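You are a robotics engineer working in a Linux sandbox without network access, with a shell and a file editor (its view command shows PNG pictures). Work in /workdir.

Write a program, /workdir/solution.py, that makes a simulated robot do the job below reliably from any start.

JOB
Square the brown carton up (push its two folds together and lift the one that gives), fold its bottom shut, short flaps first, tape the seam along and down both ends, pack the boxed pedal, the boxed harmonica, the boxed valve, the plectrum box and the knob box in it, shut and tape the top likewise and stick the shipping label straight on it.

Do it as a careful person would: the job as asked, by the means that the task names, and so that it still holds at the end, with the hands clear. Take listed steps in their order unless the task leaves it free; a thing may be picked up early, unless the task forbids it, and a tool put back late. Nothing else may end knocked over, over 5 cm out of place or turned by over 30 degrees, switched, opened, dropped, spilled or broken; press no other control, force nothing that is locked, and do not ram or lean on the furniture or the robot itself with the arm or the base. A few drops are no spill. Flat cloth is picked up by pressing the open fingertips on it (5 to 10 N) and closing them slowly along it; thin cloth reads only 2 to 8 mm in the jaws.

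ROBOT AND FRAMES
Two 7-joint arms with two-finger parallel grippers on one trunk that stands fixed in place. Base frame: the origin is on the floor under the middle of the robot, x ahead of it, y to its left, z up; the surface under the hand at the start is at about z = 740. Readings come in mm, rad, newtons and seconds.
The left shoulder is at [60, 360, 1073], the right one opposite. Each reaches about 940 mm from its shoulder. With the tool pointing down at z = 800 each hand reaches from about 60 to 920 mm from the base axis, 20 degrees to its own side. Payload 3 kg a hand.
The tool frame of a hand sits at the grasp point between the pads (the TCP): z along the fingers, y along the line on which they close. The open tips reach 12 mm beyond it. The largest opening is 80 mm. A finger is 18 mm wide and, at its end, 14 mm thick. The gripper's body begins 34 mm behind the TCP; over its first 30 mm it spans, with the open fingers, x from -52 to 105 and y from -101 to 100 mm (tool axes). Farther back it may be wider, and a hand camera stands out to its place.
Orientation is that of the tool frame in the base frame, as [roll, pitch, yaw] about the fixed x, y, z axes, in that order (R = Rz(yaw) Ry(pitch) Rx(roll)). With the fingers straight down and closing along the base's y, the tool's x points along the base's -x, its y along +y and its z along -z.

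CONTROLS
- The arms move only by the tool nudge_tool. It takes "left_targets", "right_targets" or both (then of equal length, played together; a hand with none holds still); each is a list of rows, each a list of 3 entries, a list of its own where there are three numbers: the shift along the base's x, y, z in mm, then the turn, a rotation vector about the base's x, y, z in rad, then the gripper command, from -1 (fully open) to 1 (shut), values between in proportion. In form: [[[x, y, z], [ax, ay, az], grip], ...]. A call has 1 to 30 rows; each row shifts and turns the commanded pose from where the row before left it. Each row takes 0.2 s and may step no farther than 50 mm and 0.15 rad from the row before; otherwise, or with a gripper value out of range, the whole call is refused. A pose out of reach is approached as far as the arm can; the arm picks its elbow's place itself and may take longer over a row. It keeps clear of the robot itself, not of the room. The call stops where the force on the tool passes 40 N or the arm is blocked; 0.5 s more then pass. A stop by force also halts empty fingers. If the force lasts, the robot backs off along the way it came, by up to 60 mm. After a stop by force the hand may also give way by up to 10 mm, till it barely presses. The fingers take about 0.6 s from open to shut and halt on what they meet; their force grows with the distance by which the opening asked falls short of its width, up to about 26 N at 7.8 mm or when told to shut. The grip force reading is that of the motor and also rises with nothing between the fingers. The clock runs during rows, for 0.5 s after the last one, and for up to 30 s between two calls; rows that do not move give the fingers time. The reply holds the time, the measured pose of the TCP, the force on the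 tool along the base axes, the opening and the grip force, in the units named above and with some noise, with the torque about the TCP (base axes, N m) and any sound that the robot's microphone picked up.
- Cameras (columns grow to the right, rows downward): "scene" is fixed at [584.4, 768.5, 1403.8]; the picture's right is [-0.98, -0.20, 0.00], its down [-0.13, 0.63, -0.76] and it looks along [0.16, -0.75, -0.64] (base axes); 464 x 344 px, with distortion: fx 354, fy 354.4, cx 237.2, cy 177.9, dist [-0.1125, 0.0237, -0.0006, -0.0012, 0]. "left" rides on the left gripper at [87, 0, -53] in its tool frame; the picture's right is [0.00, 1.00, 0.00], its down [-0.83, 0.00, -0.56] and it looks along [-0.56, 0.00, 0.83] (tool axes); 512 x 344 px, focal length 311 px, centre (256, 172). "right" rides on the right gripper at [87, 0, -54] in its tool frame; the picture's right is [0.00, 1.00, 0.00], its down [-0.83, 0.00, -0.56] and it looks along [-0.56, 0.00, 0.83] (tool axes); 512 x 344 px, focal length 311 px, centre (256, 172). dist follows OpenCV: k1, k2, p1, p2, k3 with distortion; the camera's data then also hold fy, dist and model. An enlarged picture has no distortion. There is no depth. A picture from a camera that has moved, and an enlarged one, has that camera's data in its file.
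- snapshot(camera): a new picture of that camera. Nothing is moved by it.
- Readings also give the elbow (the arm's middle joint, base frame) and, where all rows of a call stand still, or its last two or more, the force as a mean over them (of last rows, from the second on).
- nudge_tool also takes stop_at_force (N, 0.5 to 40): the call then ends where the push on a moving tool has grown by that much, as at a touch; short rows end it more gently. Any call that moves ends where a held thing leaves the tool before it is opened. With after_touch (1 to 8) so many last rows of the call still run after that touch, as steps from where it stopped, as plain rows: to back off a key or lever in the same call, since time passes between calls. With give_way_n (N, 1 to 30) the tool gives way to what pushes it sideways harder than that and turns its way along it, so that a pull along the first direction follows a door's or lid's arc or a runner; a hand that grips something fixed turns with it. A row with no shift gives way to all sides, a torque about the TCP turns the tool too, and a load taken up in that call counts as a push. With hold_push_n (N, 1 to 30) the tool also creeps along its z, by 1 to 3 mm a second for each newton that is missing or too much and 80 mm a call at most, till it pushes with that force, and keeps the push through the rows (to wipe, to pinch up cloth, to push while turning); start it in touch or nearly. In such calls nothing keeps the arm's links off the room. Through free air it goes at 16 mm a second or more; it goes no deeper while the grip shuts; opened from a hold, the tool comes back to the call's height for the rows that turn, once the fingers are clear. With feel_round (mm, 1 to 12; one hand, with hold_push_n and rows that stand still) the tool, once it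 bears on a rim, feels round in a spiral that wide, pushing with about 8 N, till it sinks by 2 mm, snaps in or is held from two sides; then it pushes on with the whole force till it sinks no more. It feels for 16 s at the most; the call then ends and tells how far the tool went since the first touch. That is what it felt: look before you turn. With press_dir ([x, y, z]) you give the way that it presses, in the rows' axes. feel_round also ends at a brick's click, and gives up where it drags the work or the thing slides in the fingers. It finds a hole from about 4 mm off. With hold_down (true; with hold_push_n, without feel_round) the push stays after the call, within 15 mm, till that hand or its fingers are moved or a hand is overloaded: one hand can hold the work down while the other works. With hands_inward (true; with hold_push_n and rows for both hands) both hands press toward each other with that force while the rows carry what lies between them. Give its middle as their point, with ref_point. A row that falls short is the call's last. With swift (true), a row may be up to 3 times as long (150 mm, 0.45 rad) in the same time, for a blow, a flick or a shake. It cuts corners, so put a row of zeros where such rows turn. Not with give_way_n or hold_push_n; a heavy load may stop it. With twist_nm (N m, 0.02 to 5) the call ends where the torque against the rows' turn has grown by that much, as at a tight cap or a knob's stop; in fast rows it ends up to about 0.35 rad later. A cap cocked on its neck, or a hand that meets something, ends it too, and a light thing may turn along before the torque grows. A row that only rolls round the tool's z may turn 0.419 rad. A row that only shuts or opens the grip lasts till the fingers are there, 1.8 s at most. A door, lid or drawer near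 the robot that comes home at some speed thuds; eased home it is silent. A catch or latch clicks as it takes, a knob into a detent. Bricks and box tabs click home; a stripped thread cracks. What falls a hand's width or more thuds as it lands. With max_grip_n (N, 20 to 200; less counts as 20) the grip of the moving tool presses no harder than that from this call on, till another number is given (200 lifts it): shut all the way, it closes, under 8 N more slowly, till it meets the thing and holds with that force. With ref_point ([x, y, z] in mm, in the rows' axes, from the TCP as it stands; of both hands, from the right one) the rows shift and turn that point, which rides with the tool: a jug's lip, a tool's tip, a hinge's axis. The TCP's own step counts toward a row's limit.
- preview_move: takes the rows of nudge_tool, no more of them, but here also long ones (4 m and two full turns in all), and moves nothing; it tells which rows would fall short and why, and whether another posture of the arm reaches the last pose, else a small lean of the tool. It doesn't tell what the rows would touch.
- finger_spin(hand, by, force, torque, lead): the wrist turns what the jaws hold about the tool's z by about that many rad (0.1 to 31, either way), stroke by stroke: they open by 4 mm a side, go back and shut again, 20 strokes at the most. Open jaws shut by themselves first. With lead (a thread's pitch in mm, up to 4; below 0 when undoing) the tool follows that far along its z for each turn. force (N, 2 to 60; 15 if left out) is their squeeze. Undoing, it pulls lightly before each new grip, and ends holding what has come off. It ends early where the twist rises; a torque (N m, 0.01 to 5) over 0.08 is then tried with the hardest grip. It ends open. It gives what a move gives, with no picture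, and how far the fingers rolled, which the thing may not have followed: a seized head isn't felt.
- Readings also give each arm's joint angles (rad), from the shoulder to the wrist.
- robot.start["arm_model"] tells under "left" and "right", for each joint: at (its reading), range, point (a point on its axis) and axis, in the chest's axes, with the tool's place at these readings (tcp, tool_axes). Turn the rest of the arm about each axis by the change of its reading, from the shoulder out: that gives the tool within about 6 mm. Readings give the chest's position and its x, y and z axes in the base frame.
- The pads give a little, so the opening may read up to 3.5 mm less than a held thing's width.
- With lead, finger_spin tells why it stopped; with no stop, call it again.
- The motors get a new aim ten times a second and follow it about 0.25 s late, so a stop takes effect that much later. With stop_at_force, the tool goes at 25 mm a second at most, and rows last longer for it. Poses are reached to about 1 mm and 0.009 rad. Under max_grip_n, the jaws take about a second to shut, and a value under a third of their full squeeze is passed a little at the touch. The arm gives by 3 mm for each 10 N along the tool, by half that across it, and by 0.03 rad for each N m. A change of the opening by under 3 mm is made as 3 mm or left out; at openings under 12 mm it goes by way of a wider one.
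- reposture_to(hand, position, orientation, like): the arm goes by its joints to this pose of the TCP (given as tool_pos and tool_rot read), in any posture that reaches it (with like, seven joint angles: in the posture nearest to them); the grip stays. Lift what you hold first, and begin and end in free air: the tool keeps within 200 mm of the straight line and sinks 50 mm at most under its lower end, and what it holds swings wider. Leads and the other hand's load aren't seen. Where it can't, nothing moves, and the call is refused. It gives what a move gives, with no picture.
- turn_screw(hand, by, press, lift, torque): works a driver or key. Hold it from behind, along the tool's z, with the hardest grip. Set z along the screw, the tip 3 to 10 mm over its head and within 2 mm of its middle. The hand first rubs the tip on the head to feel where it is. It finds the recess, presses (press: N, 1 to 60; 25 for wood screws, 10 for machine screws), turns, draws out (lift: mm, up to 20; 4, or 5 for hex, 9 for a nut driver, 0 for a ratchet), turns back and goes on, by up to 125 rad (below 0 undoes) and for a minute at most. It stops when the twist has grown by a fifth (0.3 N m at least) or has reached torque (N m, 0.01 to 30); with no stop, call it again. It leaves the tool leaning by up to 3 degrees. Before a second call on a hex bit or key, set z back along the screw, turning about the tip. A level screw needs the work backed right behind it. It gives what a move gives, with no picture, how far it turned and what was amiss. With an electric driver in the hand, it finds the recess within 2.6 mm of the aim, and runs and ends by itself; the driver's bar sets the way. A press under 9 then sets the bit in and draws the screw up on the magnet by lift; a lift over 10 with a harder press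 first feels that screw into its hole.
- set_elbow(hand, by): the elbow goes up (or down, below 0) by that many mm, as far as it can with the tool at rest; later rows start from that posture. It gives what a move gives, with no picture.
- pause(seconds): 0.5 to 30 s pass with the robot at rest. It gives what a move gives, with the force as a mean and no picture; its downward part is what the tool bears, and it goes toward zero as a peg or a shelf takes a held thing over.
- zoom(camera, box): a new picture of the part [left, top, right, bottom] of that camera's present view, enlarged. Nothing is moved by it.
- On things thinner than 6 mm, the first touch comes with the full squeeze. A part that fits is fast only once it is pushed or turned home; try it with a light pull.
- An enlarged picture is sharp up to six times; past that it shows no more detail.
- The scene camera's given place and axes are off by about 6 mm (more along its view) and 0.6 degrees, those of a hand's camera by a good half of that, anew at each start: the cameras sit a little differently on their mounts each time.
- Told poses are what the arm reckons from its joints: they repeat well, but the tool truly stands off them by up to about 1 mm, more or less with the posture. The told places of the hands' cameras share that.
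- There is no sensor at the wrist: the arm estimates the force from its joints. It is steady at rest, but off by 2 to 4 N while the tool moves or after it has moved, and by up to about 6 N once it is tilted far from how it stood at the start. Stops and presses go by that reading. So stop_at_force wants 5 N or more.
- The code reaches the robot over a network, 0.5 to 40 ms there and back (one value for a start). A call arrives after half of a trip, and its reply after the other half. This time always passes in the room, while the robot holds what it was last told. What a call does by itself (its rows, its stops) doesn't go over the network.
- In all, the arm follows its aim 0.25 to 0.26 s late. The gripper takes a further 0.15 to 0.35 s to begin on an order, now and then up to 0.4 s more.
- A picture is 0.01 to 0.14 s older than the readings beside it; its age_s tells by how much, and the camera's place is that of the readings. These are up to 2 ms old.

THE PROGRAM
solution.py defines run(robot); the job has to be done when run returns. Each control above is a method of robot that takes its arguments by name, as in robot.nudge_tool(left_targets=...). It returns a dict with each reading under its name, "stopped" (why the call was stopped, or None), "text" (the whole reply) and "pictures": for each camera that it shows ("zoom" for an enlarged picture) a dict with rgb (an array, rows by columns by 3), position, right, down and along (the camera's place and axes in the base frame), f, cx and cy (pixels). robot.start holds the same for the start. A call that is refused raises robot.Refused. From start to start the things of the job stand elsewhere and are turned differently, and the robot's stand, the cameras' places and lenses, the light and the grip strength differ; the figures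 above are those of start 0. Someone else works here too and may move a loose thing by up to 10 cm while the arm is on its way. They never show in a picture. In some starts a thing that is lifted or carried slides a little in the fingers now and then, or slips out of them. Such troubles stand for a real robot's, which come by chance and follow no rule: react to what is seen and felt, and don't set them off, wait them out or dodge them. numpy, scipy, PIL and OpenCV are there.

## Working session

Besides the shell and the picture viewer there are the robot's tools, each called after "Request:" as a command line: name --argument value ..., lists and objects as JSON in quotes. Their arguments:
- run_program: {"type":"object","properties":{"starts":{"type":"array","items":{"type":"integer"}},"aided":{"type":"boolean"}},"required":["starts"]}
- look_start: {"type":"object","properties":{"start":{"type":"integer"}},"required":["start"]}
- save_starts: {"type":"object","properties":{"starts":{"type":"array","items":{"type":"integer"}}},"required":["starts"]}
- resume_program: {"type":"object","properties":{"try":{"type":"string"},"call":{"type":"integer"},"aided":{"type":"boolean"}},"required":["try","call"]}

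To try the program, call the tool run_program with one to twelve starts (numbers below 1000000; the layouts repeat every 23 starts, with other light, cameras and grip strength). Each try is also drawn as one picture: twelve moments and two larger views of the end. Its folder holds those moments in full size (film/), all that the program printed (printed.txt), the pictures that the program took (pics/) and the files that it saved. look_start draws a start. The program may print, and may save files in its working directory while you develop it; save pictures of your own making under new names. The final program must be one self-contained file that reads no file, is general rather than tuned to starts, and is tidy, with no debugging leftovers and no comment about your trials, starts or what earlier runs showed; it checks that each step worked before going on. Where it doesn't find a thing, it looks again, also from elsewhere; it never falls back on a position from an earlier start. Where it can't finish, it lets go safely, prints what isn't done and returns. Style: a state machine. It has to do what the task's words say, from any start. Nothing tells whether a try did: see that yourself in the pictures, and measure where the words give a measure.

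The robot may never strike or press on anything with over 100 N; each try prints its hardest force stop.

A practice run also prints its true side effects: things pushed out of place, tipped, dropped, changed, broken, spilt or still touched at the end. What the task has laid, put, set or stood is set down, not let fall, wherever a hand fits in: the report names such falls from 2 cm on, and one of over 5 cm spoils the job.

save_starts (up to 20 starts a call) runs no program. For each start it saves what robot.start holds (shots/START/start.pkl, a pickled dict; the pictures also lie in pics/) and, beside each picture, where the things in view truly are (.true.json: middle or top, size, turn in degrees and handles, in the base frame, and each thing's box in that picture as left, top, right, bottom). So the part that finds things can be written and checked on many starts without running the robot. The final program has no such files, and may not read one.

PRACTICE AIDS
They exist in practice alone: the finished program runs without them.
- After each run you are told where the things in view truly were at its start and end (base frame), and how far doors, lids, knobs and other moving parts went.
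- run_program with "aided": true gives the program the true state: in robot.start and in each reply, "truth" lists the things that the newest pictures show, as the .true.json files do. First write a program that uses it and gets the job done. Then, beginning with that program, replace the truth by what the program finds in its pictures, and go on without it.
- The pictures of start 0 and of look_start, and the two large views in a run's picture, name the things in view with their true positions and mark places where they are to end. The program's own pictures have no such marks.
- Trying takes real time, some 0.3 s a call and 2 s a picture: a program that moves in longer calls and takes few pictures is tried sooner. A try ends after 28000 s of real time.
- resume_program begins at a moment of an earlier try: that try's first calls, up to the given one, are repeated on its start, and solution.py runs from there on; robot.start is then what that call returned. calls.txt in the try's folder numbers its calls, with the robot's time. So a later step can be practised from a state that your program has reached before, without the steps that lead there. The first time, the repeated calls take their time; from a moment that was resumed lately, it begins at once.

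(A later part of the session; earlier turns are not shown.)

Request:
run_program --starts '[0,1,4,6,7,10,12,13,14,16,19,21]' --aided true

```text
start 0: the program ran to its end; ended at 1235 s after 573 calls; force stops 0; side effects: none; picture: runs/062_start0/film.png
truly, at the start (base frame, mm): brown carton middle [740.0, 44.0, 742.0], turned -88.0 degrees; boxed pedal middle [875.0, 295.0, 764.0], turned -90.0 degrees; brown carton inside top [695.0, 42.0, 818.0], turned -88.0 degrees; boxed harmonica middle [795.0, 295.0, 757.0], turned -90.0 degrees; boxed valve middle [725.0, 295.0, 759.0], turned -90.0 degrees; plectrum box middle [655.0, 337.0, 756.0], turned -90.0 degrees; knob box middle [655.0, 253.0, 758.0], turned -90.0 degrees; shipping label middle [774.0, -450.0, 815.0], turned -90.0 degrees; brown carton back bottom flap middle [657.0, -109.0, 751.0], turned to 0.0 degrees (shut 90.0, open 0.0); red tape gun middle [770.0, -290.0, 769.0], turned 0.0 degrees; brown carton back wall middle [745.0, -106.0, 751.0], turned to 178.0 degrees (shut 90.0, open 0.0); brown carton back top flap middle [834.0, -103.0, 751.0], turned to 0.0 degrees (shut 90.0, open 0.0); brown carton left bottom flap middle [654.0, 76.0, 748.0], turned to 0.0 degrees (shut 90.0, open 0.0); goods board middle [765.0, 295.0, 744.0], turned -90.0 degrees; brown carton front bottom flap middle [651.0, 40.0, 742.0], turned to 0.0 degrees (shut 90.0, open 0.0); label feeder middle [800.0, -450.0, 777.0], turned -90.0 degrees
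truly, at the end (base frame, mm): brown carton middle [651.0, -90.0, 792.0], turned 175.0 degrees; boxed pedal middle [900.0, 294.0, 764.0], turned -90.0 degrees; boxed harmonica middle [803.0, 294.0, 757.0], turned -90.0 degrees; boxed valve middle [733.0, 294.0, 759.0], turned -90.0 degrees; plectrum box middle [662.0, 336.0, 756.0], turned -90.0 degrees; knob box middle [663.0, 252.0, 758.0], turned -90.0 degrees; shipping label middle [774.0, -450.0, 815.0], turned -90.0 degrees; cress seedling middle [550.0, -670.0, 913.0], turned 80.0 degrees; brown carton front top flap middle [648.0, -122.0, 864.0], turned to -55.9 degrees (shut 90.0, open 0.0); brown carton back top flap middle [674.0, 94.0, 864.0], turned to -56.7 degrees (shut 90.0, open 0.0); kitchen scale tare button middle [844.0, 595.0, 899.0], slid to -0.0 (shut 0.0, open 2.0); label feeder middle [800.0, -450.0, 777.0], turned -90.0 degrees; red tape gun middle [762.0, -285.0, 769.0], turned 1.0 degrees
truly, parts that move: brown carton back bottom flap turns from 90 (shut) to 0 (open) degrees: 0 at the start, -94 to 90.3 on the way, 90 at the end; brown carton back wall turns from 90 (shut) to 0 (open) degrees: 178 at the start, 45 to 178 on the way, 88.3 at the end; brown carton back top flap turns from 90 (shut) to 0 (open) degrees: 0 at the start, -96.2 to 1.2 on the way, -56.7 at the end; brown carton left bottom flap turns from 90 (shut) to 0 (open) degrees: 0 at the start, -0.2 to 150.3 on the way, 89.8 at the end; brown carton front bottom flap turns from 90 (shut) to 0 (open) degrees: 0 at the start, -94.7 to 90.4 on the way, 90.1 at the end; kitchen scale tare button slides from 0 (shut) to 2 (open) mm: -0 at the start, -0 to -0 on the way, -0 at the end; brown carton left wall turns from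 90 (shut) to 0 (open) degrees: 2 at the start, 2 to 135 on the way, 91.7 at the end; brown carton left top flap turns from 90 (shut) to 0 (open) degrees: 0 at the start, -72.3 to 0 on the way, -41.7 at the end
pick: the boxed pedal is not between the fingers
pick: the boxed pedal is not between the fingers
pick: the boxed pedal is not between the fingers
pick: the boxed pedal is not between the fingers
pick: the boxed pedal is not between the fingers
pick: the boxed pedal is not between the fingers
pick: the boxed pedal is not between the fingers
pick: the boxed pedal is not between the fingers
Not done: pack the boxed pedal, pack the boxed harmonica, pack the boxed valve, pack the plectrum box, pack the knob box, fold the top, tape the top, stick the label on

start 1: the program ran to its end; ended at 419 s after 167 calls; force stops 0; side effects: none; picture: runs/062_start1/film.png
truly, at the start (base frame, mm): brown carton middle [715.0, 24.0, 742.0], turned -79.0 degrees; boxed pedal middle [586.0, 286.0, 764.0], turned 84.0 degrees; brown carton inside top [671.0, 15.0, 818.0], turned -79.0 degrees; boxed harmonica middle [666.0, 279.0, 757.0], turned 84.0 degrees; boxed valve middle [736.0, 272.0, 759.0], turned 84.0 degrees; plectrum box middle [801.0, 223.0, 756.0], turned 84.0 degrees; knob box middle [809.0, 307.0, 758.0], turned 84.0 degrees; shipping label middle [743.0, -506.0, 815.0], turned -74.0 degrees; brown carton back bottom flap middle [655.0, -140.0, 751.0], turned to 0.0 degrees (shut 90.0, open 0.0); goods board middle [696.0, 276.0, 744.0], turned 84.0 degrees; red tape gun middle [701.0, -331.0, 769.0], turned 0.0 degrees; brown carton back wall middle [742.0, -124.0, 751.0], turned to 178.0 degrees (shut 90.0, open 0.0); brown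 carton front bottom flap middle [627.0, 7.0, 742.0], turned to 0.0 degrees (shut 90.0, open 0.0); brown carton left bottom flap middle [625.0, 43.0, 748.0], turned to 0.0 degrees (shut 90.0, open 0.0); kitchen scale tare button middle [794.0, 545.0, 899.0], slid to -0.0 (shut 0.0, open 2.0); brown carton back top flap middle [829.0, -108.0, 751.0], turned to 0.0 degrees (shut 90.0, open 0.0)
truly, at the end (base frame, mm): boxed pedal middle [586.0, 287.0, 764.0], turned 84.0 degrees; boxed harmonica middle [666.0, 279.0, 757.0], turned 84.0 degrees; boxed valve middle [736.0, 272.0, 759.0], turned 84.0 degrees; plectrum box middle [801.0, 223.0, 756.0], turned 84.0 degrees; knob box middle [809.0, 307.0, 758.0], turned 84.0 degrees; shipping label middle [743.0, -506.0, 815.0], turned -74.0 degrees; cress seedling middle [500.0, -720.0, 913.0], turned 80.0 degrees; kitchen scale tare button middle [794.0, 545.0, 899.0], slid to -0.0 (shut 0.0, open 2.0); red tape gun middle [701.0, -331.0, 769.0], turned 0.0 degrees; label feeder middle [767.0, -498.0, 777.0], turned -74.0 degrees; goods board middle [696.0, 276.0, 744.0], turned 84.0 degrees
truly, parts that move: brown carton back bottom flap turns from 90 (shut) to 0 (open) degrees: 0 at the start, 0 to 0 on the way, 0 at the end; brown carton back wall turns from 90 (shut) to 0 (open) degrees: 178 at the start, 63.7 to 178 on the way, 126.2 at the end; brown carton front bottom flap turns from 90 (shut) to 0 (open) degrees: 0 at the start, -0.1 to 0.1 on the way, 0 at the end; brown carton left bottom flap turns from 90 (shut) to 0 (open) degrees: 0 at the start, 0 to 0 on the way, 0 at the end; kitchen scale tare button slides from 0 (shut) to 2 (open) mm: -0 at the start, -0 to -0 on the way, -0 at the end;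 brown carton back top flap turns from 90 (shut) to 0 (open) degrees: 0 at the start, 0 to 0 on the way, 0 at the end; brown carton left wall turns from 90 (shut) to 0 (open) degrees: 2 at the start, 2 to 116.3 on the way, 53.8 at the end; brown carton front top flap turns from 90 (shut) to 0 (open) degrees: 0 at the start, 0 to 0.1 on the way, 0.1 at the end
overbend: the right hand did not get to its aim
overbend: the carton is not to be seen as it should stand
overbend: the carton is not to be seen as it should stand
overbend: the carton is not to be seen as it should stand
Not done: square the carton, stand the carton on end, fold the bottom, tape the bottom, turn the carton upright, pack the boxed pedal, pack the boxed harmonica, pack the boxed valve, pack the plectrum box, pack the knob box, fold the top, tape the top, stick the label on

start 4: the program ran to its end; ended at 1614 s after 748 calls; force stops 0; side effects: boxed valve was let fall 5 cm into its place; picture: runs/062_start4/film.png
truly, at the start (base frame, mm): brown carton middle [722.0, 151.0, 742.0], turned -97.0 degrees; boxed pedal middle [809.0, 396.0, 764.0], turned -88.0 degrees; brown carton inside top [678.0, 157.0, 818.0], turned -97.0 degrees; boxed harmonica middle [729.0, 393.0, 757.0], turned -88.0 degrees; boxed valve middle [659.0, 391.0, 759.0], turned -88.0 degrees; plectrum box middle [588.0, 430.0, 756.0], turned -88.0 degrees; knob box middle [591.0, 346.0, 758.0], turned -88.0 degrees; shipping label middle [667.0, -343.0, 815.0], turned -102.0 degrees; brown carton right bottom flap middle [615.0, -22.0, 744.0], turned to -0.0 degrees (shut 90.0, open 0.0); brown carton back bottom flap middle [616.0, 14.0, 751.0], turned to 0.0 degrees (shut 90.0, open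 0.0); red tape gun middle [715.0, -184.0, 769.0], turned -6.0 degrees; brown carton back wall middle [704.0, 3.0, 751.0], turned to 178.0 degrees (shut 90.0, open 0.0); goods board middle [699.0, 392.0, 744.0], turned -88.0 degrees; brown carton left bottom flap middle [642.0, 197.0, 748.0], turned to 0.0 degrees (shut 90.0, open 0.0); brown carton back top flap middle [792.0, -8.0, 751.0], turned to 0.0 degrees (shut 90.0, open 0.0); label feeder middle [693.0, -348.0, 777.0], turned -102.0 degrees
truly, at the end (base frame, mm): brown carton middle [648.0, -39.0, 792.0], turned 173.0 degrees; shipping label middle [672.0, 70.0, 845.0], turned -98.0 degrees; cress seedling middle [500.0, -570.0, 913.0], turned 80.0 degrees; label feeder middle [693.0, -348.0, 777.0], turned -102.0 degrees; heated propagator warmth selector middle [700.0, -671.0, 894.0], turned to 0.0 degrees (shut 0.0, open 150.0); goods board middle [699.0, 392.0, 744.0], turned -88.0 degrees; heated propagator lamp switch middle [780.0, -664.0, 885.0], turned to -0.0 degrees (shut 0.0, open 48.0); kitchen scale tare button middle [794.0, 695.0, 899.0], slid to -0.0 (shut 0.0, open 2.0); heated propagator middle [620.0, -810.0, 1069.0], turned 180.0 degrees
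truly, parts that move: brown carton right bottom flap turns from 90 (shut) to 0 (open) degrees: -0 at the start, -0 to 141.9 on the way, 89.7 at the end; brown carton back bottom flap turns from 90 (shut) to 0 (open) degrees: 0 at the start, -93.8 to 90.4 on the way, 90 at the end; brown carton back wall turns from 90 (shut) to 0 (open) degrees: 178 at the start, 45 to 178 on the way, 88.7 at the end; brown carton left bottom flap turns from 90 (shut) to 0 (open) degrees: 0 at the start, 0 to 152.1 on the way, 89.7 at the end; brown carton back top flap turns from 90 (shut) to 0 (open) degrees: 0 at the start, -93 to 90.4 on the way, 90.3 at the end; kitchen scale tare button slides from 0 (shut) to 2 (open) mm: -0 at the start, -0 to -0 on the way, -0 at the end; brown carton front bottom flap turns from 90 (shut) to 0 (open) degrees: 0 at the start, -94.8 to 90.4 on the way, 90 at the end; brown carton left wall turns from 90 (shut) to 0 (open) degrees: 2 at the start, 2 to 135 on the way, 91.3 at the end
stow: the left hand did not get to its aim
stow: stopped in row 6 (left hand): the held thing left the tool; the commanded pose is now the measured one
stow: stopped in row 4 (left hand): the held thing left the tool; the commanded pose is now the measured one
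pick: the knob box is not between the fingers
The carton is packed, taped and labelled.

start 6: the program ran to its end; ended at 1444 s after 655 calls; force stops 0; side effects: none; picture: runs/062_start6/film.png
truly, at the start (base frame, mm): brown carton middle [669.0, 11.0, 742.0], turned -89.0 degrees; boxed pedal middle [645.0, 253.0, 764.0], turned 89.0 degrees; brown carton inside top [624.0, 10.0, 818.0], turned -89.0 degrees; boxed harmonica middle [725.0, 251.0, 757.0], turned 89.0 degrees; boxed valve middle [795.0, 249.0, 759.0], turned 89.0 degrees; plectrum box middle [864.0, 205.0, 756.0], turned 89.0 degrees; knob box middle [866.0, 289.0, 758.0], turned 89.0 degrees; shipping label middle [779.0, -499.0, 815.0], turned -107.0 degrees; brown carton back bottom flap middle [584.0, -141.0, 751.0], turned to 0.0 degrees (shut 90.0, open 0.0); brown carton front bottom flap middle [580.0, 9.0, 742.0], turned to 0.0 degrees (shut 90.0, open 0.0); brown carton back wall middle [672.0, -138.0, 751.0], turned to 178.0 degrees (shut 90.0, open 0.0); brown carton left bottom flap middle [583.0, 44.0, 748.0], turned to 0.0 degrees (shut 90.0, open 0.0); goods board middle [755.0, 250.0, 744.0], turned 89.0 degrees; brown carton left wall middle [668.0, 46.0, 748.0], turned to 2.0 degrees (shut 90.0, open 0.0); brown carton back top flap middle [761.0, -136.0, 751.0], turned to 0.0 degrees (shut 90.0, open 0.0); red tape gun middle [682.0, -344.0, 769.0], turned 2.0 degrees
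truly, at the end (base frame, mm): brown carton middle [646.0, -102.0, 792.0], turned 175.0 degrees; shipping label middle [660.0, 8.0, 845.0], turned -95.0 degrees; red tape gun middle [689.0, -342.0, 769.0], turned 3.0 degrees; label feeder middle [804.0, -507.0, 777.0], turned -107.0 degrees
truly, parts that move: brown carton back bottom flap turns from 90 (shut) to 0 (open) degrees: 0 at the start, -94.9 to 90.3 on the way, 90 at the end; brown carton front bottom flap turns from 90 (shut) to 0 (open) degrees: 0 at the start, -94 to 90.3 on the way, 90 at the end; brown carton back wall turns from 90 (shut) to 0 (open) degrees: 178 at the start, 45 to 178 on the way, 88.3 at the end; brown carton left bottom flap turns from 90 (shut) to 0 (open) degrees: 0 at the start, 0 to 148.4 on the way, 89.7 at the end; brown carton left wall turns from 90 (shut) to 0 (open) degrees: 2 at the start, 2 to 135 on the way, 91.7 at the end; brown carton back top flap turns from 90 (shut) to 0 (open) degrees: 0 at the start, -94.8 to 90.3 on the way, 90.3 at the end; brown carton left top flap turns from 90 (shut) to 0 (open) degrees: 0 at the start, -71.7 to 147.3 on the way, 90 at the end; brown carton front top flap turns from 90 (shut) to 0 (open) degrees: 0 at the start, -94.8 to 90.3 on the way, 90.2 at the end
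pick: the boxed harmonica has been moved
stow: stopped in row 6 (left hand): the held thing left the tool; the commanded pose is now the measured one
The carton is packed, taped and labelled.

start 7: the program ran to its end; ended at 1365 s after 638 calls; force stops 0; side effects: order knobs was dropped, not set down; boxed valve was let fall 4 cm into its place; knob box was let fall 7 cm into its place; picture: runs/062_start7/film.png
truly, at the start (base frame, mm): brown carton middle [693.0, 1.0, 742.0], turned -73.0 degrees; boxed pedal middle [836.0, 237.0, 764.0], turned -94.0 degrees; brown carton inside top [650.0, -12.0, 818.0], turned -73.0 degrees; boxed harmonica middle [756.0, 242.0, 757.0], turned -94.0 degrees; boxed valve middle [686.0, 247.0, 759.0], turned -94.0 degrees; plectrum box middle [619.0, 293.0, 756.0], turned -94.0 degrees; knob box middle [614.0, 209.0, 758.0], turned -94.0 degrees; shipping label middle [719.0, -514.0, 815.0], turned -81.0 degrees; brown carton back bottom flap middle [653.0, -169.0, 751.0], turned to 0.0 degrees (shut 90.0, open 0.0); brown carton front bottom flap middle [608.0, -26.0, 742.0], turned to 0.0 degrees (shut 90.0, open 0.0); brown carton right bottom flap middle [667.0, -201.0, 744.0], turned to -0.0 degrees (shut 90.0, open 0.0); brown carton left bottom flap middle [601.0, 9.0, 748.0], turned to 0.0 degrees (shut 90.0, open 0.0); kitchen scale tare button middle [794.0, 545.0, 899.0], slid to -0.0 (shut 0.0, open 2.0); brown carton back wall middle [737.0, -142.0, 751.0], turned to 178.0 degrees (shut 90.0, open 0.0); brown carton left wall middle [682.0, 34.0, 748.0], turned to 2.0 degrees (shut 90.0, open 0.0); goods board middle [726.0, 244.0, 744.0], turned -94.0 degrees
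truly, at the end (base frame, mm): brown carton middle [650.0, -101.0, 792.0], turned 173.0 degrees; plectrum box middle [655.0, -34.0, 811.0], turned -97.0 degrees; shipping label middle [719.0, -514.0, 815.0], turned -81.0 degrees; label feeder middle [745.0, -510.0, 777.0], turned -81.0 degrees; goods board middle [733.0, 242.0, 744.0], turned -94.0 degrees
truly, parts that move: brown carton back bottom flap turns from 90 (shut) to 0 (open) degrees: 0 at the start, -93.3 to 90.4 on the way, 90 at the end; brown carton front bottom flap turns from 90 (shut) to 0 (open) degrees: 0 at the start, -92.8 to 90.4 on the way, 90 at the end; brown carton right bottom flap turns from 90 (shut) to 0 (open) degrees: -0 at the start, -0 to 140.9 on the way, 89.7 at the end; brown carton left bottom flap turns from 90 (shut) to 0 (open) degrees: 0 at the start, 0 to 151.4 on the way, 89.7 at the end; kitchen scale tare button slides from 0 (shut) to 2 (open) mm: -0 at the start, -0 to -0 on the way, -0 at the end; brown carton back wall turns from 90 (shut) to 0 (open) degrees: 178 at the start, 45 to 178 on the way, 88.2 at the end; brown carton left wall turns from 90 (shut) to 0 (open) degrees: 2 at the start, 2 to 135 on the way, 91.8 at the end; brown carton left top flap turns from 90 (shut) to 0 (open) degrees: 0 at the start, -70 to 142.8 on the way, 90 at the end
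return_gun: stopped in row 11 (right hand): the held thing left the tool; the commanded pose is now the measured one
tidy_gun: the tape gun is not to be seen lying on the table
tidy_gun: the tape gun is not to be seen lying on the table
tidy_gun: the tape gun is not to be seen lying on the table
tidy_gun: the tape gun is not to be seen lying on the table
Not done: tape the top, stick the label on

start 10: the program ran to its end; ended at 962 s after 455 calls; force stops 0; side effects: none; picture: runs/062_start10/film.png
truly, at the start (base frame, mm): brown carton middle [655.0, 58.0, 742.0], turned -83.0 degrees; boxed pedal middle [629.0, 279.0, 764.0], turned 103.0 degrees; brown carton inside top [611.0, 52.0, 818.0], turned -83.0 degrees; boxed harmonica middle [707.0, 296.0, 757.0], turned 103.0 degrees; boxed valve middle [775.0, 312.0, 759.0], turned 103.0 degrees; plectrum box middle [853.0, 286.0, 756.0], turned 103.0 degrees; knob box middle [834.0, 368.0, 758.0], turned 103.0 degrees; shipping label middle [688.0, -456.0, 815.0], turned -96.0 degrees; brown carton back bottom flap middle [586.0, -102.0, 751.0], turned to 0.0 degrees (shut 90.0, open 0.0); brown carton back wall middle [674.0, -91.0, 751.0], turned to 178.0 degrees (shut 90.0, open 0.0); red tape gun middle [681.0, -283.0, 769.0], turned 0.0 degrees; goods board middle [736.0, 303.0, 744.0], turned 103.0 degrees; brown carton front bottom flap middle [567.0, 46.0, 742.0], turned to 0.0 degrees (shut 90.0, open 0.0); brown carton back top flap middle [762.0, -80.0, 751.0], turned to 0.0 degrees (shut 90.0, open 0.0); brown carton left bottom flap middle [567.0, 82.0, 748.0], turned to 0.0 degrees (shut 90.0, open 0.0); brown carton left wall middle [651.0, 92.0, 748.0], turned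 to 2.0 degrees (shut 90.0, open 0.0)
truly, at the end (base frame, mm): brown carton middle [609.0, -98.0, 866.0], turned -13.0 degrees; boxed pedal middle [629.0, 279.0, 764.0], turned 103.0 degrees; brown carton inside top [626.0, -23.0, 911.0], turned -13.0 degrees; boxed harmonica middle [707.0, 296.0, 757.0], turned 103.0 degrees; boxed valve middle [775.0, 312.0, 759.0], turned 103.0 degrees; plectrum box middle [853.0, 286.0, 756.0], turned 103.0 degrees; knob box middle [834.0, 368.0, 758.0], turned 103.0 degrees; shipping label middle [688.0, -456.0, 815.0], turned -96.0 degrees; cress seedling middle [500.0, -670.0, 913.0], turned 80.0 degrees; label feeder middle [714.0, -459.0, 777.0], turned -96.0 degrees; red tape gun middle [681.0, -292.0, 769.0], turned -3.0 degrees; brown carton front bottom flap middle [617.0, -61.0, 917.0], turned to 90.3 degrees (shut 90.0, open 0.0); moisture meter middle [169.0, -668.0, 873.0], turned 170.0 degrees; goods board middle [736.0, 303.0, 744.0], turned 103.0 degrees; heated propagator warmth selector middle [700.0, -771.0, 894.0], turned to 0.0 degrees (shut 0.0, open 150.0); brown carton back wall middle [639.0, 53.0, 866.0], turned to 88.4 degrees (shut 90.0, open 0.0)
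truly, parts that move: brown carton back bottom flap turns from 90 (shut) to 0 (open) degrees: 0 at the start, -93.2 to 90.3 on the way, 90.3 at the end; brown carton back wall turns from 90 (shut) to 0 (open) degrees: 178 at the start, 45 to 178 on the way, 88.4 at the end; brown carton front bottom flap turns from 90 (shut) to 0 (open) degrees: 0 at the start, -94.6 to 90.4 on the way, 90.3 at the end; brown carton back top flap turns from 90 (shut) to 0 (open) degrees: 0 at the start, -2.2 to 0.8 on the way, -1.2 at the end; brown carton left bottom flap turns from 90 (shut) to 0 (open) degrees: 0 at the start, -0.1 to 144.7 on the way, 90 at the end; brown carton left wall turns from 90 (shut) to 0 (open) degrees: 2 at the start, 2 to 135 on the way, 91.6 at the end; brown carton left top flap turns from 90 (shut) to 0 (open) degrees: 0 at the start, 0 to 0 on the way, 0 at the end; brown carton front top flap turns from 90 (shut) to 0 (open) degrees: 0 at the start, 0 to 1.6 on the way, 1.3 at the end
tape: the roller does not meet the carton
Not done: tape the bottom, turn the carton upright, pack the boxed pedal, pack the boxed harmonica, pack the boxed valve, pack the plectrum box, pack the knob box, fold the top, tape the top, stick the label on

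start 12: the program ran to its end; ended at 1680 s after 763 calls; force stops 3, the hardest at 40 N; side effects: none; picture: runs/062_start12/film.png
truly, at the start (base frame, mm): brown carton middle [703.0, -59.0, 742.0], turned -114.0 degrees; boxed pedal middle [820.0, 224.0, 764.0], turned -90.0 degrees; brown carton inside top [662.0, -41.0, 818.0], turned -114.0 degrees; boxed harmonica middle [740.0, 224.0, 757.0], turned -90.0 degrees; boxed valve middle [670.0, 223.0, 759.0], turned -90.0 degrees; plectrum box middle [600.0, 265.0, 756.0], turned -90.0 degrees; knob box middle [600.0, 181.0, 758.0], turned -90.0 degrees; shipping label middle [724.0, -541.0, 815.0], turned -104.0 degrees; brown carton back wall middle [642.0, -196.0, 751.0], turned to 178.0 degrees (shut 90.0, open 0.0); brown carton back top flap middle [723.0, -232.0, 751.0], turned to 0.0 degrees (shut 90.0, open 0.0); red tape gun middle [720.0, -390.0, 769.0], turned 0.0 degrees; brown carton back bottom flap middle [561.0, -161.0, 751.0], turned to 0.0 degrees (shut 90.0, open 0.0); brown carton front top flap middle [784.0, -95.0, 742.0], turned to 0.0 degrees (shut 90.0, open 0.0); goods board middle [710.0, 224.0, 744.0], turned -90.0 degrees; brown carton front bottom flap middle [621.0, -23.0, 742.0], turned to 0.0 degrees (shut 90.0, open 0.0); brown carton left wall middle [717.0, -27.0, 748.0], turned to 2.0 degrees (shut 90.0, open 0.0)
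truly, at the end (base frame, mm): brown carton middle [692.0, -191.0, 792.0], turned -178.0 degrees; shipping label middle [724.0, -541.0, 815.0], turned -104.0 degrees; kitchen scale tare button middle [794.0, 495.0, 899.0], slid to -0.0 (shut 0.0, open 2.0); red tape gun middle [695.0, -385.0, 769.0], turned 0.0 degrees; brown carton front top flap middle [691.0, -161.0, 867.0], turned to 51.8 degrees (shut 90.0, open 0.0); cress seedling middle [500.0, -770.0, 913.0], turned 80.0 degrees; brown carton right top flap middle [619.0, -118.0, 838.0], turned to 92.1 degrees (shut 90.0, open 0.0); label feeder middle [749.0, -547.0, 777.0], turned -104.0 degrees; brown carton right wall middle [580.0, -118.0, 792.0], turned to 91.7 degrees (shut 90.0, open 0.0); kitchen scale middle [880.0, 550.0, 889.0], turned -90.0 degrees; goods board middle [717.0, 222.0, 744.0], turned -90.0 degrees
truly, parts that move: brown carton back wall turns from 90 (shut) to 0 (open) degrees: 178 at the start, 45 to 178 on the way, 88.3 at the end; brown carton back top flap turns from 90 (shut) to 0 (open) degrees: 0 at the start, -94.3 to 90.3 on the way, 51.7 at the end; brown carton back bottom flap turns from 90 (shut) to 0 (open) degrees: 0 at the start, -95.2 to 90.3 on the way, 90 at the end; brown carton front top flap turns from 90 (shut) to 0 (open) degrees: 0 at the start, -94.2 to 90.3 on the way, 51.8 at the end; brown carton front bottom flap turns from 90 (shut) to 0 (open) degrees: 0 at the start, -94.5 to 90.3 on the way, 90 at the end; brown carton left wall turns from 90 (shut) to 0 (open) degrees: 2 at the start, 2 to 135.1 on the way, 91.7 at the end; kitchen scale tare button slides from 0 (shut) to 2 (open) mm: -0 at the start, -0 to -0 on the way, -0 at the end; brown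 carton left bottom flap turns from 90 (shut) to 0 (open) degrees: 0 at the start, -0.2 to 151.4 on the way, 89.7 at the end
fold_short: stopped in row 11 (left hand): the force on the tool passed its limit at 40 N (the readings are from after the stop); the commanded pose is now the measured one
fold_short: stopped in row 19 (left hand): the force on the tool passed its limit at 40 N (the readings are from after the stop); the commanded pose is now the measured one
fold_short: stopped in row 17 (left hand): the force on the tool passed its limit at 40 N (the readings are from after the stop); the commanded pose is now the measured one
tape: the right hand did not get to its aim
tape: the right hand did not get to its aim
return_gun: the right hand did not get to its aim
tape: the right hand did not get to its aim
tape: the right hand did not get to its aim
Not done: tape the top, stick the label on

start 13: the program ran to its end; ended at 1631 s after 733 calls; force stops 0; side effects: none; picture: runs/062_start13/film.png
truly, at the start (base frame, mm): brown carton middle [734.0, 6.0, 742.0], turned -107.0 degrees; boxed pedal middle [681.0, 239.0, 764.0], turned 97.0 degrees; brown carton inside top [692.0, 19.0, 818.0], turned -107.0 degrees; boxed harmonica middle [760.0, 248.0, 757.0], turned 97.0 degrees; boxed valve middle [830.0, 257.0, 759.0], turned 97.0 degrees; plectrum box middle [904.0, 224.0, 756.0], turned 97.0 degrees; knob box middle [894.0, 307.0, 758.0], turned 97.0 degrees; shipping label middle [704.0, -489.0, 815.0], turned -118.0 degrees; brown carton right wall middle [680.0, -171.0, 744.0], turned to 2.0 degrees (shut 90.0, open 0.0); brown carton right bottom flap middle [599.0, -146.0, 744.0], turned to -0.0 degrees (shut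 90.0, open 0.0); brown carton back wall middle [691.0, -137.0, 751.0], turned to 178.0 degrees (shut 90.0, open 0.0); brown carton back bottom flap middle [606.0, -111.0, 751.0], turned to 0.0 degrees (shut 90.0, open 0.0); brown carton right top flap middle [762.0, -195.0, 744.0], turned to -0.0 degrees (shut 90.0, open 0.0); red tape gun middle [778.0, -335.0, 769.0], turned -1.0 degrees; brown carton back top flap middle [776.0, -163.0, 751.0], turned to 0.0 degrees (shut 90.0, open 0.0); label feeder middle [727.0, -501.0, 777.0], turned -118.0 degrees
truly, at the end (base frame, mm): brown carton middle [652.0, -101.0, 792.0], turned 176.0 degrees; shipping label middle [659.0, 14.0, 845.0], turned -94.0 degrees; cress seedling middle [550.0, -720.0, 913.0], turned 80.0 degrees; label feeder middle [727.0, -501.0, 777.0], turned -118.0 degrees; moisture meter middle [219.0, -718.0, 873.0], turned 170.0 degrees
truly, parts that move: brown carton right wall turns from 90 (shut) to 0 (open) degrees: 2 at the start, 2 to 92.4 on the way, 91.4 at the end; brown carton right bottom flap turns from 90 (shut) to 0 (open) degrees: -0 at the start, -0 to 139.1 on the way, 89.7 at the end; brown carton back wall turns from 90 (shut) to 0 (open) degrees: 178 at the start, 45 to 178 on the way, 88.6 at the end; brown carton back bottom flap turns from 90 (shut) to 0 (open) degrees: 0 at the start, -95.1 to 90.4 on the way, 90 at the end; brown carton right top flap turns from 90 (shut) to 0 (open) degrees: -0 at the start, -70.4 to 149.6 on the way, 90.3 at the end; brown carton back top flap turns from 90 (shut) to 0 (open) degrees: 0 at the start, -95.1 to 90.4 on the way, 90.2 at the end; brown carton front bottom flap turns from 90 (shut) to 0 (open) degrees: 0 at the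 start, -93.4 to 90.4 on the way, 90 at the end; brown carton left bottom flap turns from 90 (shut) to 0 (open) degrees: 0 at the start, -0.1 to 152 on the way, 89.7 at the end
pick: the boxed harmonica is not between the fingers
The carton is packed, taped and labelled.

start 14: the program ran to its end; ended at 1477 s after 667 calls; force stops 0; side effects: none; picture: runs/062_start14/film.png
truly, at the start (base frame, mm): brown carton middle [700.0, 70.0, 742.0], turned -90.0 degrees; boxed pedal middle [655.0, 336.0, 764.0], turned 86.0 degrees; brown carton inside top [655.0, 70.0, 818.0], turned -90.0 degrees; boxed harmonica middle [735.0, 329.0, 757.0], turned 86.0 degrees; boxed valve middle [805.0, 324.0, 759.0], turned 86.0 degrees; plectrum box middle [871.0, 276.0, 756.0], turned 86.0 degrees; knob box middle [878.0, 360.0, 758.0], turned 86.0 degrees; shipping label middle [724.0, -450.0, 815.0], turned -90.0 degrees; brown carton back bottom flap middle [611.0, -80.0, 751.0], turned to 0.0 degrees (shut 90.0, open 0.0); brown carton back wall middle [700.0, -80.0, 751.0], turned to 178.0 degrees (shut 90.0, open 0.0); brown carton back top flap middle [789.0, -80.0, 751.0], turned to 0.0 degrees (shut 90.0, open 0.0); red tape gun middle [720.0, -290.0, 769.0], turned 0.0 degrees; brown carton front bottom flap middle [611.0, 70.0, 742.0], turned to 0.0 degrees (shut 90.0, open 0.0); brown carton left bottom flap middle [615.0, 105.0, 748.0], turned to 0.0 degrees (shut 90.0, open 0.0); brown carton left wall middle [700.0, 105.0, 748.0], turned to 2.0 degrees (shut 90.0, open 0.0); brown carton front top flap middle [789.0, 70.0, 742.0], turned to 0.0 degrees (shut 90.0, open 0.0)
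truly, at the end (base frame, mm): brown carton middle [649.0, -95.0, 792.0], turned 175.0 degrees; shipping label middle [657.0, 19.0, 845.0], turned -94.0 degrees; cress seedling middle [500.0, -670.0, 913.0], turned 80.0 degrees; label feeder middle [749.0, -450.0, 777.0], turned -90.0 degrees; red tape gun middle [718.0, -288.0, 769.0], turned -1.0 degrees; goods board middle [765.0, 327.0, 744.0], turned 86.0 degrees; heated propagator warmth selector middle [700.0, -771.0, 894.0], turned to 0.0 degrees (shut 0.0, open 150.0)
truly, parts that move: brown carton back bottom flap turns from 90 (shut) to 0 (open) degrees: 0 at the start, -94.9 to 90.3 on the way, 90 at the end; brown carton back wall turns from 90 (shut) to 0 (open) degrees: 178 at the start, 45 to 178 on the way, 88.1 at the end; brown carton back top flap turns from 90 (shut) to 0 (open) degrees: 0 at the start, -94.9 to 90.3 on the way, 90.2 at the end; brown carton front bottom flap turns from 90 (shut) to 0 (open) degrees: 0 at the start, -93.7 to 90.3 on the way, 90 at the end; brown carton left bottom flap turns from 90 (shut) to 0 (open) degrees: 0 at the start, 0 to 150.3 on the way, 89.7 at the end; brown carton left wall turns from 90 (shut) to 0 (open) degrees: 2 at the start, 2 to 135 on the way, 91.9 at the end; brown carton front top flap turns from 90 (shut) to 0 (open) degrees: 0 at the start, -94 to 90.3 on the way, 90.2 at the end; kitchen scale tare button slides from 0 (shut) to 2 (open) mm: -0 at the start, -0 to -0 on the way, -0 at the end
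pick: the boxed harmonica is not between the fingers
The carton is packed, taped and labelled.

start 16: the program ran to its end; ended at 990 s after 458 calls; force stops 0; side effects: none; picture: runs/062_start16/film.png
truly, at the start (base frame, mm): brown carton middle [664.0, -42.0, 742.0], turned -95.0 degrees; boxed pedal middle [866.0, 195.0, 764.0], turned -92.0 degrees; brown carton inside top [620.0, -38.0, 818.0], turned -95.0 degrees; boxed harmonica middle [786.0, 199.0, 757.0], turned -92.0 degrees; boxed valve middle [716.0, 202.0, 759.0], turned -92.0 degrees; plectrum box middle [648.0, 247.0, 756.0], turned -92.0 degrees; knob box middle [644.0, 163.0, 758.0], turned -92.0 degrees; shipping label middle [736.0, -565.0, 815.0], turned -82.0 degrees; brown carton back bottom flap middle [563.0, -184.0, 751.0], turned to 0.0 degrees (shut 90.0, open 0.0); brown carton back wall middle [651.0, -191.0, 751.0], turned to 178.0 degrees (shut 90.0, open 0.0); brown carton front bottom flap middle [576.0, -34.0, 742.0], turned to 0.0 degrees (shut 90.0, open 0.0); brown carton left bottom flap middle [583.0, 0.0, 748.0], turned to 0.0 degrees (shut 90.0, open 0.0); brown carton left wall middle [667.0, -7.0, 748.0], turned to 2.0 degrees (shut 90.0, open 0.0); brown carton back top flap middle [740.0, -199.0, 751.0], turned to 0.0 degrees (shut 90.0, open 0.0); brown carton front top flap middle [753.0, -50.0, 742.0], turned to 0.0 degrees (shut 90.0, open 0.0); brown carton left top flap middle [752.0, -14.0, 748.0], turned to 0.0 degrees (shut 90.0, open 0.0)
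truly, at the end (base frame, mm): brown carton middle [645.0, -153.0, 792.0], turned 174.0 degrees; boxed pedal middle [870.0, 196.0, 764.0], turned -88.0 degrees; boxed harmonica middle [786.0, 199.0, 757.0], turned -92.0 degrees; boxed valve middle [716.0, 202.0, 759.0], turned -92.0 degrees; shipping label middle [736.0, -565.0, 815.0], turned -82.0 degrees; brown carton front top flap middle [642.0, -184.0, 864.0], turned to -55.9 degrees (shut 90.0, open 0.0); cress seedling middle [500.0, -770.0, 913.0], turned 80.0 degrees; red tape gun middle [716.0, -389.0, 769.0], turned -8.0 degrees; brown carton right top flap middle [519.0, -62.0, 868.0], turned to -40.5 degrees (shut 90.0, open 0.0); label feeder middle [762.0, -561.0, 777.0], turned -82.0 degrees; kitchen scale middle [880.0, 550.0, 889.0], turned -90.0 degrees
truly, parts that move: brown carton back bottom flap turns from 90 (shut) to 0 (open) degrees: 0 at the start, -96.1 to 90.4 on the way, 90 at the end; brown carton back wall turns from 90 (shut) to 0 (open) degrees: 178 at the start, 45 to 178 on the way, 88.2 at the end; brown carton front bottom flap turns from 90 (shut) to 0 (open) degrees: 0 at the start, -93.7 to 90.4 on the way, 90.1 at the end; brown carton left bottom flap turns from 90 (shut) to 0 (open) degrees: 0 at the start, 0 to 151.7 on the way, 89.8 at the end; brown carton left wall turns from 90 (shut) to 0 (open) degrees: 2 at the start, 2 to 135 on the way, 91.8 at the end; brown carton back top flap turns from 90 (shut) to 0 (open) degrees: 0 at the start, -93.7 to 1.1 on the way, -55.1 at the end; brown carton front top flap turns from 90 (shut) to 0 (open) degrees: 0 at the start, -94.9 to 2.7 on the way, -55.9 at the end; brown carton left top flap turns from 90 (shut) to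 0 (open) degrees: 0 at the start, -70.6 to 0 on the way, -40.6 at the end
pick: the boxed pedal is not between the fingers
pick: the boxed pedal is not between the fingers
pick: the boxed pedal is not between the fingers
pick: the boxed pedal is not between the fingers
pick: the boxed pedal is not between the fingers
pick: the boxed pedal is not between the fingers
pick: the boxed pedal is not between the fingers
pick: the boxed pedal is not between the fingers
Not done: pack the boxed pedal, pack the boxed harmonica, pack the boxed valve, pack the plectrum box, pack the knob box, fold the top, tape the top, stick the label on

start 19: the program ran to its end; ended at 1416 s after 623 calls; force stops 0; side effects: boxed valve was let fall 3 cm into its place; picture: runs/062_start19/film.png
truly, at the start (base frame, mm): brown carton middle [728.0, 106.0, 742.0], turned -93.0 degrees; boxed pedal middle [837.0, 327.0, 764.0], turned -99.0 degrees; brown carton inside top [683.0, 108.0, 818.0], turned -93.0 degrees; boxed harmonica middle [758.0, 340.0, 757.0], turned -99.0 degrees; boxed valve middle [689.0, 351.0, 759.0], turned -99.0 degrees; plectrum box middle [626.0, 404.0, 756.0], turned -99.0 degrees; knob box middle [613.0, 321.0, 758.0], turned -99.0 degrees; shipping label middle [817.0, -418.0, 815.0], turned -68.0 degrees; red tape gun middle [770.0, -240.0, 769.0], turned 0.0 degrees; brown carton back wall middle [719.0, -44.0, 751.0], turned to 178.0 degrees (shut 90.0, open 0.0); brown carton back bottom flap middle [630.0, -39.0, 751.0], turned to 0.0 degrees (shut 90.0, open 0.0); brown carton back top flap middle [807.0, -49.0, 751.0], turned to 0.0 degrees (shut 90.0, open 0.0); label feeder middle [841.0, -408.0, 777.0], turned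 -68.0 degrees; goods board middle [728.0, 345.0, 744.0], turned -99.0 degrees; brown carton front bottom flap middle [639.0, 111.0, 742.0], turned to 0.0 degrees (shut 90.0, open 0.0); brown carton front top flap middle [816.0, 100.0, 742.0], turned to 0.0 degrees (shut 90.0, open 0.0)
truly, at the end (base frame, mm): brown carton middle [650.0, -94.0, 792.0], turned 175.0 degrees; shipping label middle [660.0, 17.0, 845.0], turned -95.0 degrees; cress seedling middle [550.0, -620.0, 913.0], turned 79.0 degrees; moisture meter middle [219.0, -618.0, 873.0], turned 170.0 degrees; goods board middle [735.0, 343.0, 744.0], turned -100.0 degrees; heated propagator warmth selector middle [750.0, -721.0, 894.0], turned to 0.0 degrees (shut 0.0, open 150.0); kitchen scale tare button middle [844.0, 645.0, 899.0], slid to -0.0 (shut 0.0, open 2.0)
truly, parts that move: brown carton back wall turns from 90 (shut) to 0 (open) degrees: 178 at the start, 45 to 178 on the way, 88.6 at the end; brown carton back bottom flap turns from 90 (shut) to 0 (open) degrees: 0 at the start, -93.1 to 90.4 on the way, 90 at the end; brown carton back top flap turns from 90 (shut) to 0 (open) degrees: 0 at the start, -95 to 90.4 on the way, 90.3 at the end; brown carton front bottom flap turns from 90 (shut) to 0 (open) degrees: 0 at the start, -93.6 to 90.4 on the way, 90 at the end; brown carton front top flap turns from 90 (shut) to 0 (open) degrees: 0 at the start, -94.7 to 90.4 on the way, 90.3 at the end; kitchen scale tare button slides from 0 (shut) to 2 (open) mm: -0 at the start, -0 to -0 on the way, -0 at the end; brown carton left bottom flap turns from 90 (shut) to 0 (open) degrees: 0 at the start, -0.4 to 150.1 on the way, 89.7 at the end; brown carton left wall turns from 90 (shut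) to 0 (open) degrees: 2 at the start, 2 to 135 on the way, 91.4 at the end
The carton is packed, taped and labelled.

start 21: the program ran to its end; ended at 1297 s after 601 calls; force stops 4, the hardest at 46 N; side effects: none; picture: runs/062_start21/film.png
truly, at the start (base frame, mm): brown carton middle [691.0, -43.0, 742.0], turned -76.0 degrees; boxed pedal middle [842.0, 182.0, 764.0], turned -90.0 degrees; brown carton inside top [647.0, -54.0, 818.0], turned -76.0 degrees; boxed harmonica middle [762.0, 182.0, 757.0], turned -90.0 degrees; boxed valve middle [692.0, 183.0, 759.0], turned -90.0 degrees; plectrum box middle [622.0, 226.0, 756.0], turned -90.0 degrees; knob box middle [621.0, 142.0, 758.0], turned -90.0 degrees; shipping label middle [752.0, -567.0, 815.0], turned -77.0 degrees; brown carton back bottom flap middle [640.0, -210.0, 751.0], turned to 0.0 degrees (shut 90.0, open 0.0); goods board middle [732.0, 183.0, 744.0], turned -90.0 degrees; brown carton left bottom flap middle [600.0, -29.0, 748.0], turned to 0.0 degrees (shut 90.0, open 0.0); brown carton front bottom flap middle [604.0, -64.0, 742.0], turned to 0.0 degrees (shut 90.0, open 0.0); brown carton back wall middle [727.0, -188.0, 751.0], turned to 178.0 degrees (shut 90.0, open 0.0); brown carton left wall middle [682.0, -9.0, 748.0], turned to 2.0 degrees (shut 90.0, open 0.0); red tape gun middle [727.0, -390.0, 769.0], turned -6.0 degrees; brown carton left top flap middle [765.0, 12.0, 748.0], turned to 0.0 degrees (shut 90.0, open 0.0)
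truly, at the end (base frame, mm): brown carton middle [703.0, -166.0, 792.0], turned 176.0 degrees; boxed pedal middle [704.0, -78.0, 761.0], turned -94.0 degrees; boxed harmonica middle [718.0, -79.0, 790.0], turned -94.0 degrees; boxed valve middle [688.0, -76.0, 792.0], turned -95.0 degrees; plectrum box middle [694.0, -100.0, 815.0], turned -95.0 degrees; knob box middle [699.0, -49.0, 817.0], turned -97.0 degrees; shipping label middle [752.0, -567.0, 815.0], turned -77.0 degrees; brown carton front top flap middle [701.0, -198.0, 865.0], turned to -55.6 degrees (shut 90.0, open 0.0); cress seedling middle [500.0, -770.0, 913.0], turned 80.0 degrees; red tape gun middle [726.0, -391.0, 769.0], turned -7.0 degrees; brown carton right top flap middle [631.0, -86.0, 860.0], turned to 56.5 degrees (shut 90.0, open 0.0); label feeder middle [777.0, -561.0, 777.0], turned -77.0 degrees; kitchen scale middle [880.0, 550.0, 889.0], turned -90.0 degrees
truly, parts that move: brown carton back bottom flap turns from 90 (shut) to 0 (open) degrees: 0 at the start, -94 to 90.4 on the way, 90 at the end; brown carton left bottom flap turns from 90 (shut) to 0 (open) degrees: 0 at the start, 0 to 151 on the way, 89.7 at the end; brown carton front bottom flap turns from 90 (shut) to 0 (open) degrees: 0 at the start, -94.5 to 90.3 on the way, 90 at the end; brown carton back wall turns from 90 (shut) to 0 (open) degrees: 178 at the start, 45 to 178 on the way, 88.4 at the end; brown carton left wall turns from 90 (shut) to 0 (open) degrees: 2 at the start, 2 to 135 on the way, 91.6 at the end; brown carton left top flap turns from 90 (shut) to 0 (open) degrees: 0 at the start, -70.6 to 147.1 on the way, 83.9 at the end; brown carton front top flap turns from 90 (shut) to 0 (open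) degrees: 0 at the start, -94.3 to 0.7 on the way, -55.6 at the end; brown carton back top flap turns from 90 (shut) to 0 (open) degrees: 0 at the start, -119.8 to 1.1 on the way, -68.1 at the end
return_gun: stopped in row 6 (right hand): the held thing left the tool; the commanded pose is now the measured one
tape: the carton is not to be seen as it should stand
pick: the plectrum box is not between the fingers
fold_short: stopped in row 2 (left hand): the force on the tool passed its limit at 46 N (the readings are from after the stop); the commanded pose is now the measured one
fold_short: stopped in row 2 (left hand): the force on the tool passed its limit at 46 N (the readings are from after the stop); the commanded pose is now the measured one
fold_short: stopped in row 3 (left hand): the force on the tool passed its limit at 45 N (the readings are from after the stop); the commanded pose is now the measured one
fold_short: stopped in row 3 (left hand): the force on the tool passed its limit at 45 N (the readings are from after the stop); the commanded pose is now the measured one
Not done: fold the top, tape the top, stick the label on
```

```bash
cd /workdir
grep -h -A1 -E "SETBACK|BAD" runs/062_start{0,16}/log.txt | head -20; grep pick runs/062_start0/trace.txt | cut -c1-190 | head -12;  grep pick runs/062_start16/trace.txt | cut -c1-190 | head -8
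```

```text
     see carton  719,64,1.9,3.3 err -2.8,8.4,-0.1,5.5 BAD #74 x4
[83] 189s tidy_gun
--
     see carton  719,62,1.8,2.0 err -2.9,6.3,-0.2,4.2 BAD #106 x4
[124] 281s turn
--
SETBACK [466] pick: the boxed pedal is not between the fingers
[468] 1064s pick
--
SETBACK [481] pick: the boxed pedal is not between the fingers
[483] 1087s pick
--
SETBACK [496] pick: the boxed pedal is not between the fingers
[498] 1114s pick
--
SETBACK [511] pick: the boxed pedal is not between the fingers
[513] 1139s pick
--
SETBACK [526] pick: the boxed pedal is not between the fingers
[528] 1162s pick
454 1042s pick:621 nud l[ 717  295 1056] F[ 1  1 -1] o80.0 q[0.07 0.57 0.03 1.25 0.02 1.6  0.1 ] 
455 1043s pick:621 nud l[ 717  295 1055] F[1 1 0] o80.0 q[0.07 0.57 0.03 1.26 0.01 1.59 0.09] 
457 1047s pick:621 nud l[858 290 911] F[ 2 -2  0] o80.0 q[ 0.08  0.96  0.11  1.04 -0.45  1.06 -1.21] 
458 1048s pick:621 nud l[858 290 910] F[ 0 -2  2] o80.0 q[ 0.08  0.96  0.11  1.04 -0.45  1.06 -1.21] 
460 1050s pick:627 nud l[864 281 818] F[1 3 2] o80.0 q[ 0.12  1.09  0.04  1.08 -0.53  0.83 -1.06] 
461 1051s pick:628 nud l[864 281 818] F[2 3 3] o80.0 q[ 0.12  1.09  0.04  1.08 -0.53  0.83 -1.06] 
463 1053s pick:630 nud l[869 287 799] F[2 1 0] o64.0 q[ 0.12  1.14  0.04  1.02 -0.53  0.82 -1.07] 
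464 1054s pick:631 nud l[876 295 776] F[-1 -2  0] o64.0 q[ 0.11  1.23  0.04  0.92 -0.52  0.83 -1.09] 
465 1056s pick:631 nud l[876 295 778] F[1 0 0] o54.0 q[ 0.11  1.23  0.04  0.92 -0.52  0.84 -1.09] 
466 1059s pick:632 nud l[876 295 777] F[ 0  2 -2] o64.0 q[ 0.11  1.23  0.04  0.92 -0.52  0.84 -1.09] 
469 1066s pick:621 nud l[ 782  300 1038] F[0 0 0] o80.0 q[ 0.04  0.72  0.06  1.07 -0.01  1.48  0.09] 
470 1067s pick:621 nud l[ 782  300 1038] F[ 1  2 -1] o80.0 q[ 0.04  0.72  0.06  1.07 -0.01  1.48  0.09] 
338 795s pick:621 nud l[ 703  202 1057] F[-1  0  0] o80.0 q[0.17 0.58 0.08 1.24 0.02 1.6  0.24] 
339 796s pick:621 nud l[ 703  202 1057] F[0 0 1] o80.0 q[0.17 0.57 0.08 1.24 0.02 1.6  0.24] 
341 800s pick:621 nud l[836 198 913] F[-1  2  1] o80.0 q[ 0.17  0.92  0.14  1.1  -0.48  1.05 -1.07] 
342 801s pick:621 nud l[836 198 912] F[0 0 0] o80.0 q[ 0.17  0.92  0.14  1.1  -0.48  1.05 -1.07] 
344 803s pick:627 nud l[850 185 821] F[0 1 0] o80.0 q[ 0.21  1.08  0.09  1.08 -0.55  0.83 -0.99] 
345 804s pick:628 nud l[850 185 821] F[0 1 0] o80.0 q[ 0.21  1.08  0.09  1.08 -0.55  0.83 -0.99] 
347 806s pick:630 nud l[855 190 802] F[0 0 1] o64.0 q[ 0.2   1.14  0.09  1.02 -0.55  0.83 -1.  ] 
348 808s pick:631 nud l[862 196 779] F[0 0 1] o64.0 q[ 0.2   1.23  0.09  0.93 -0.54  0.83 -1.01] 
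```

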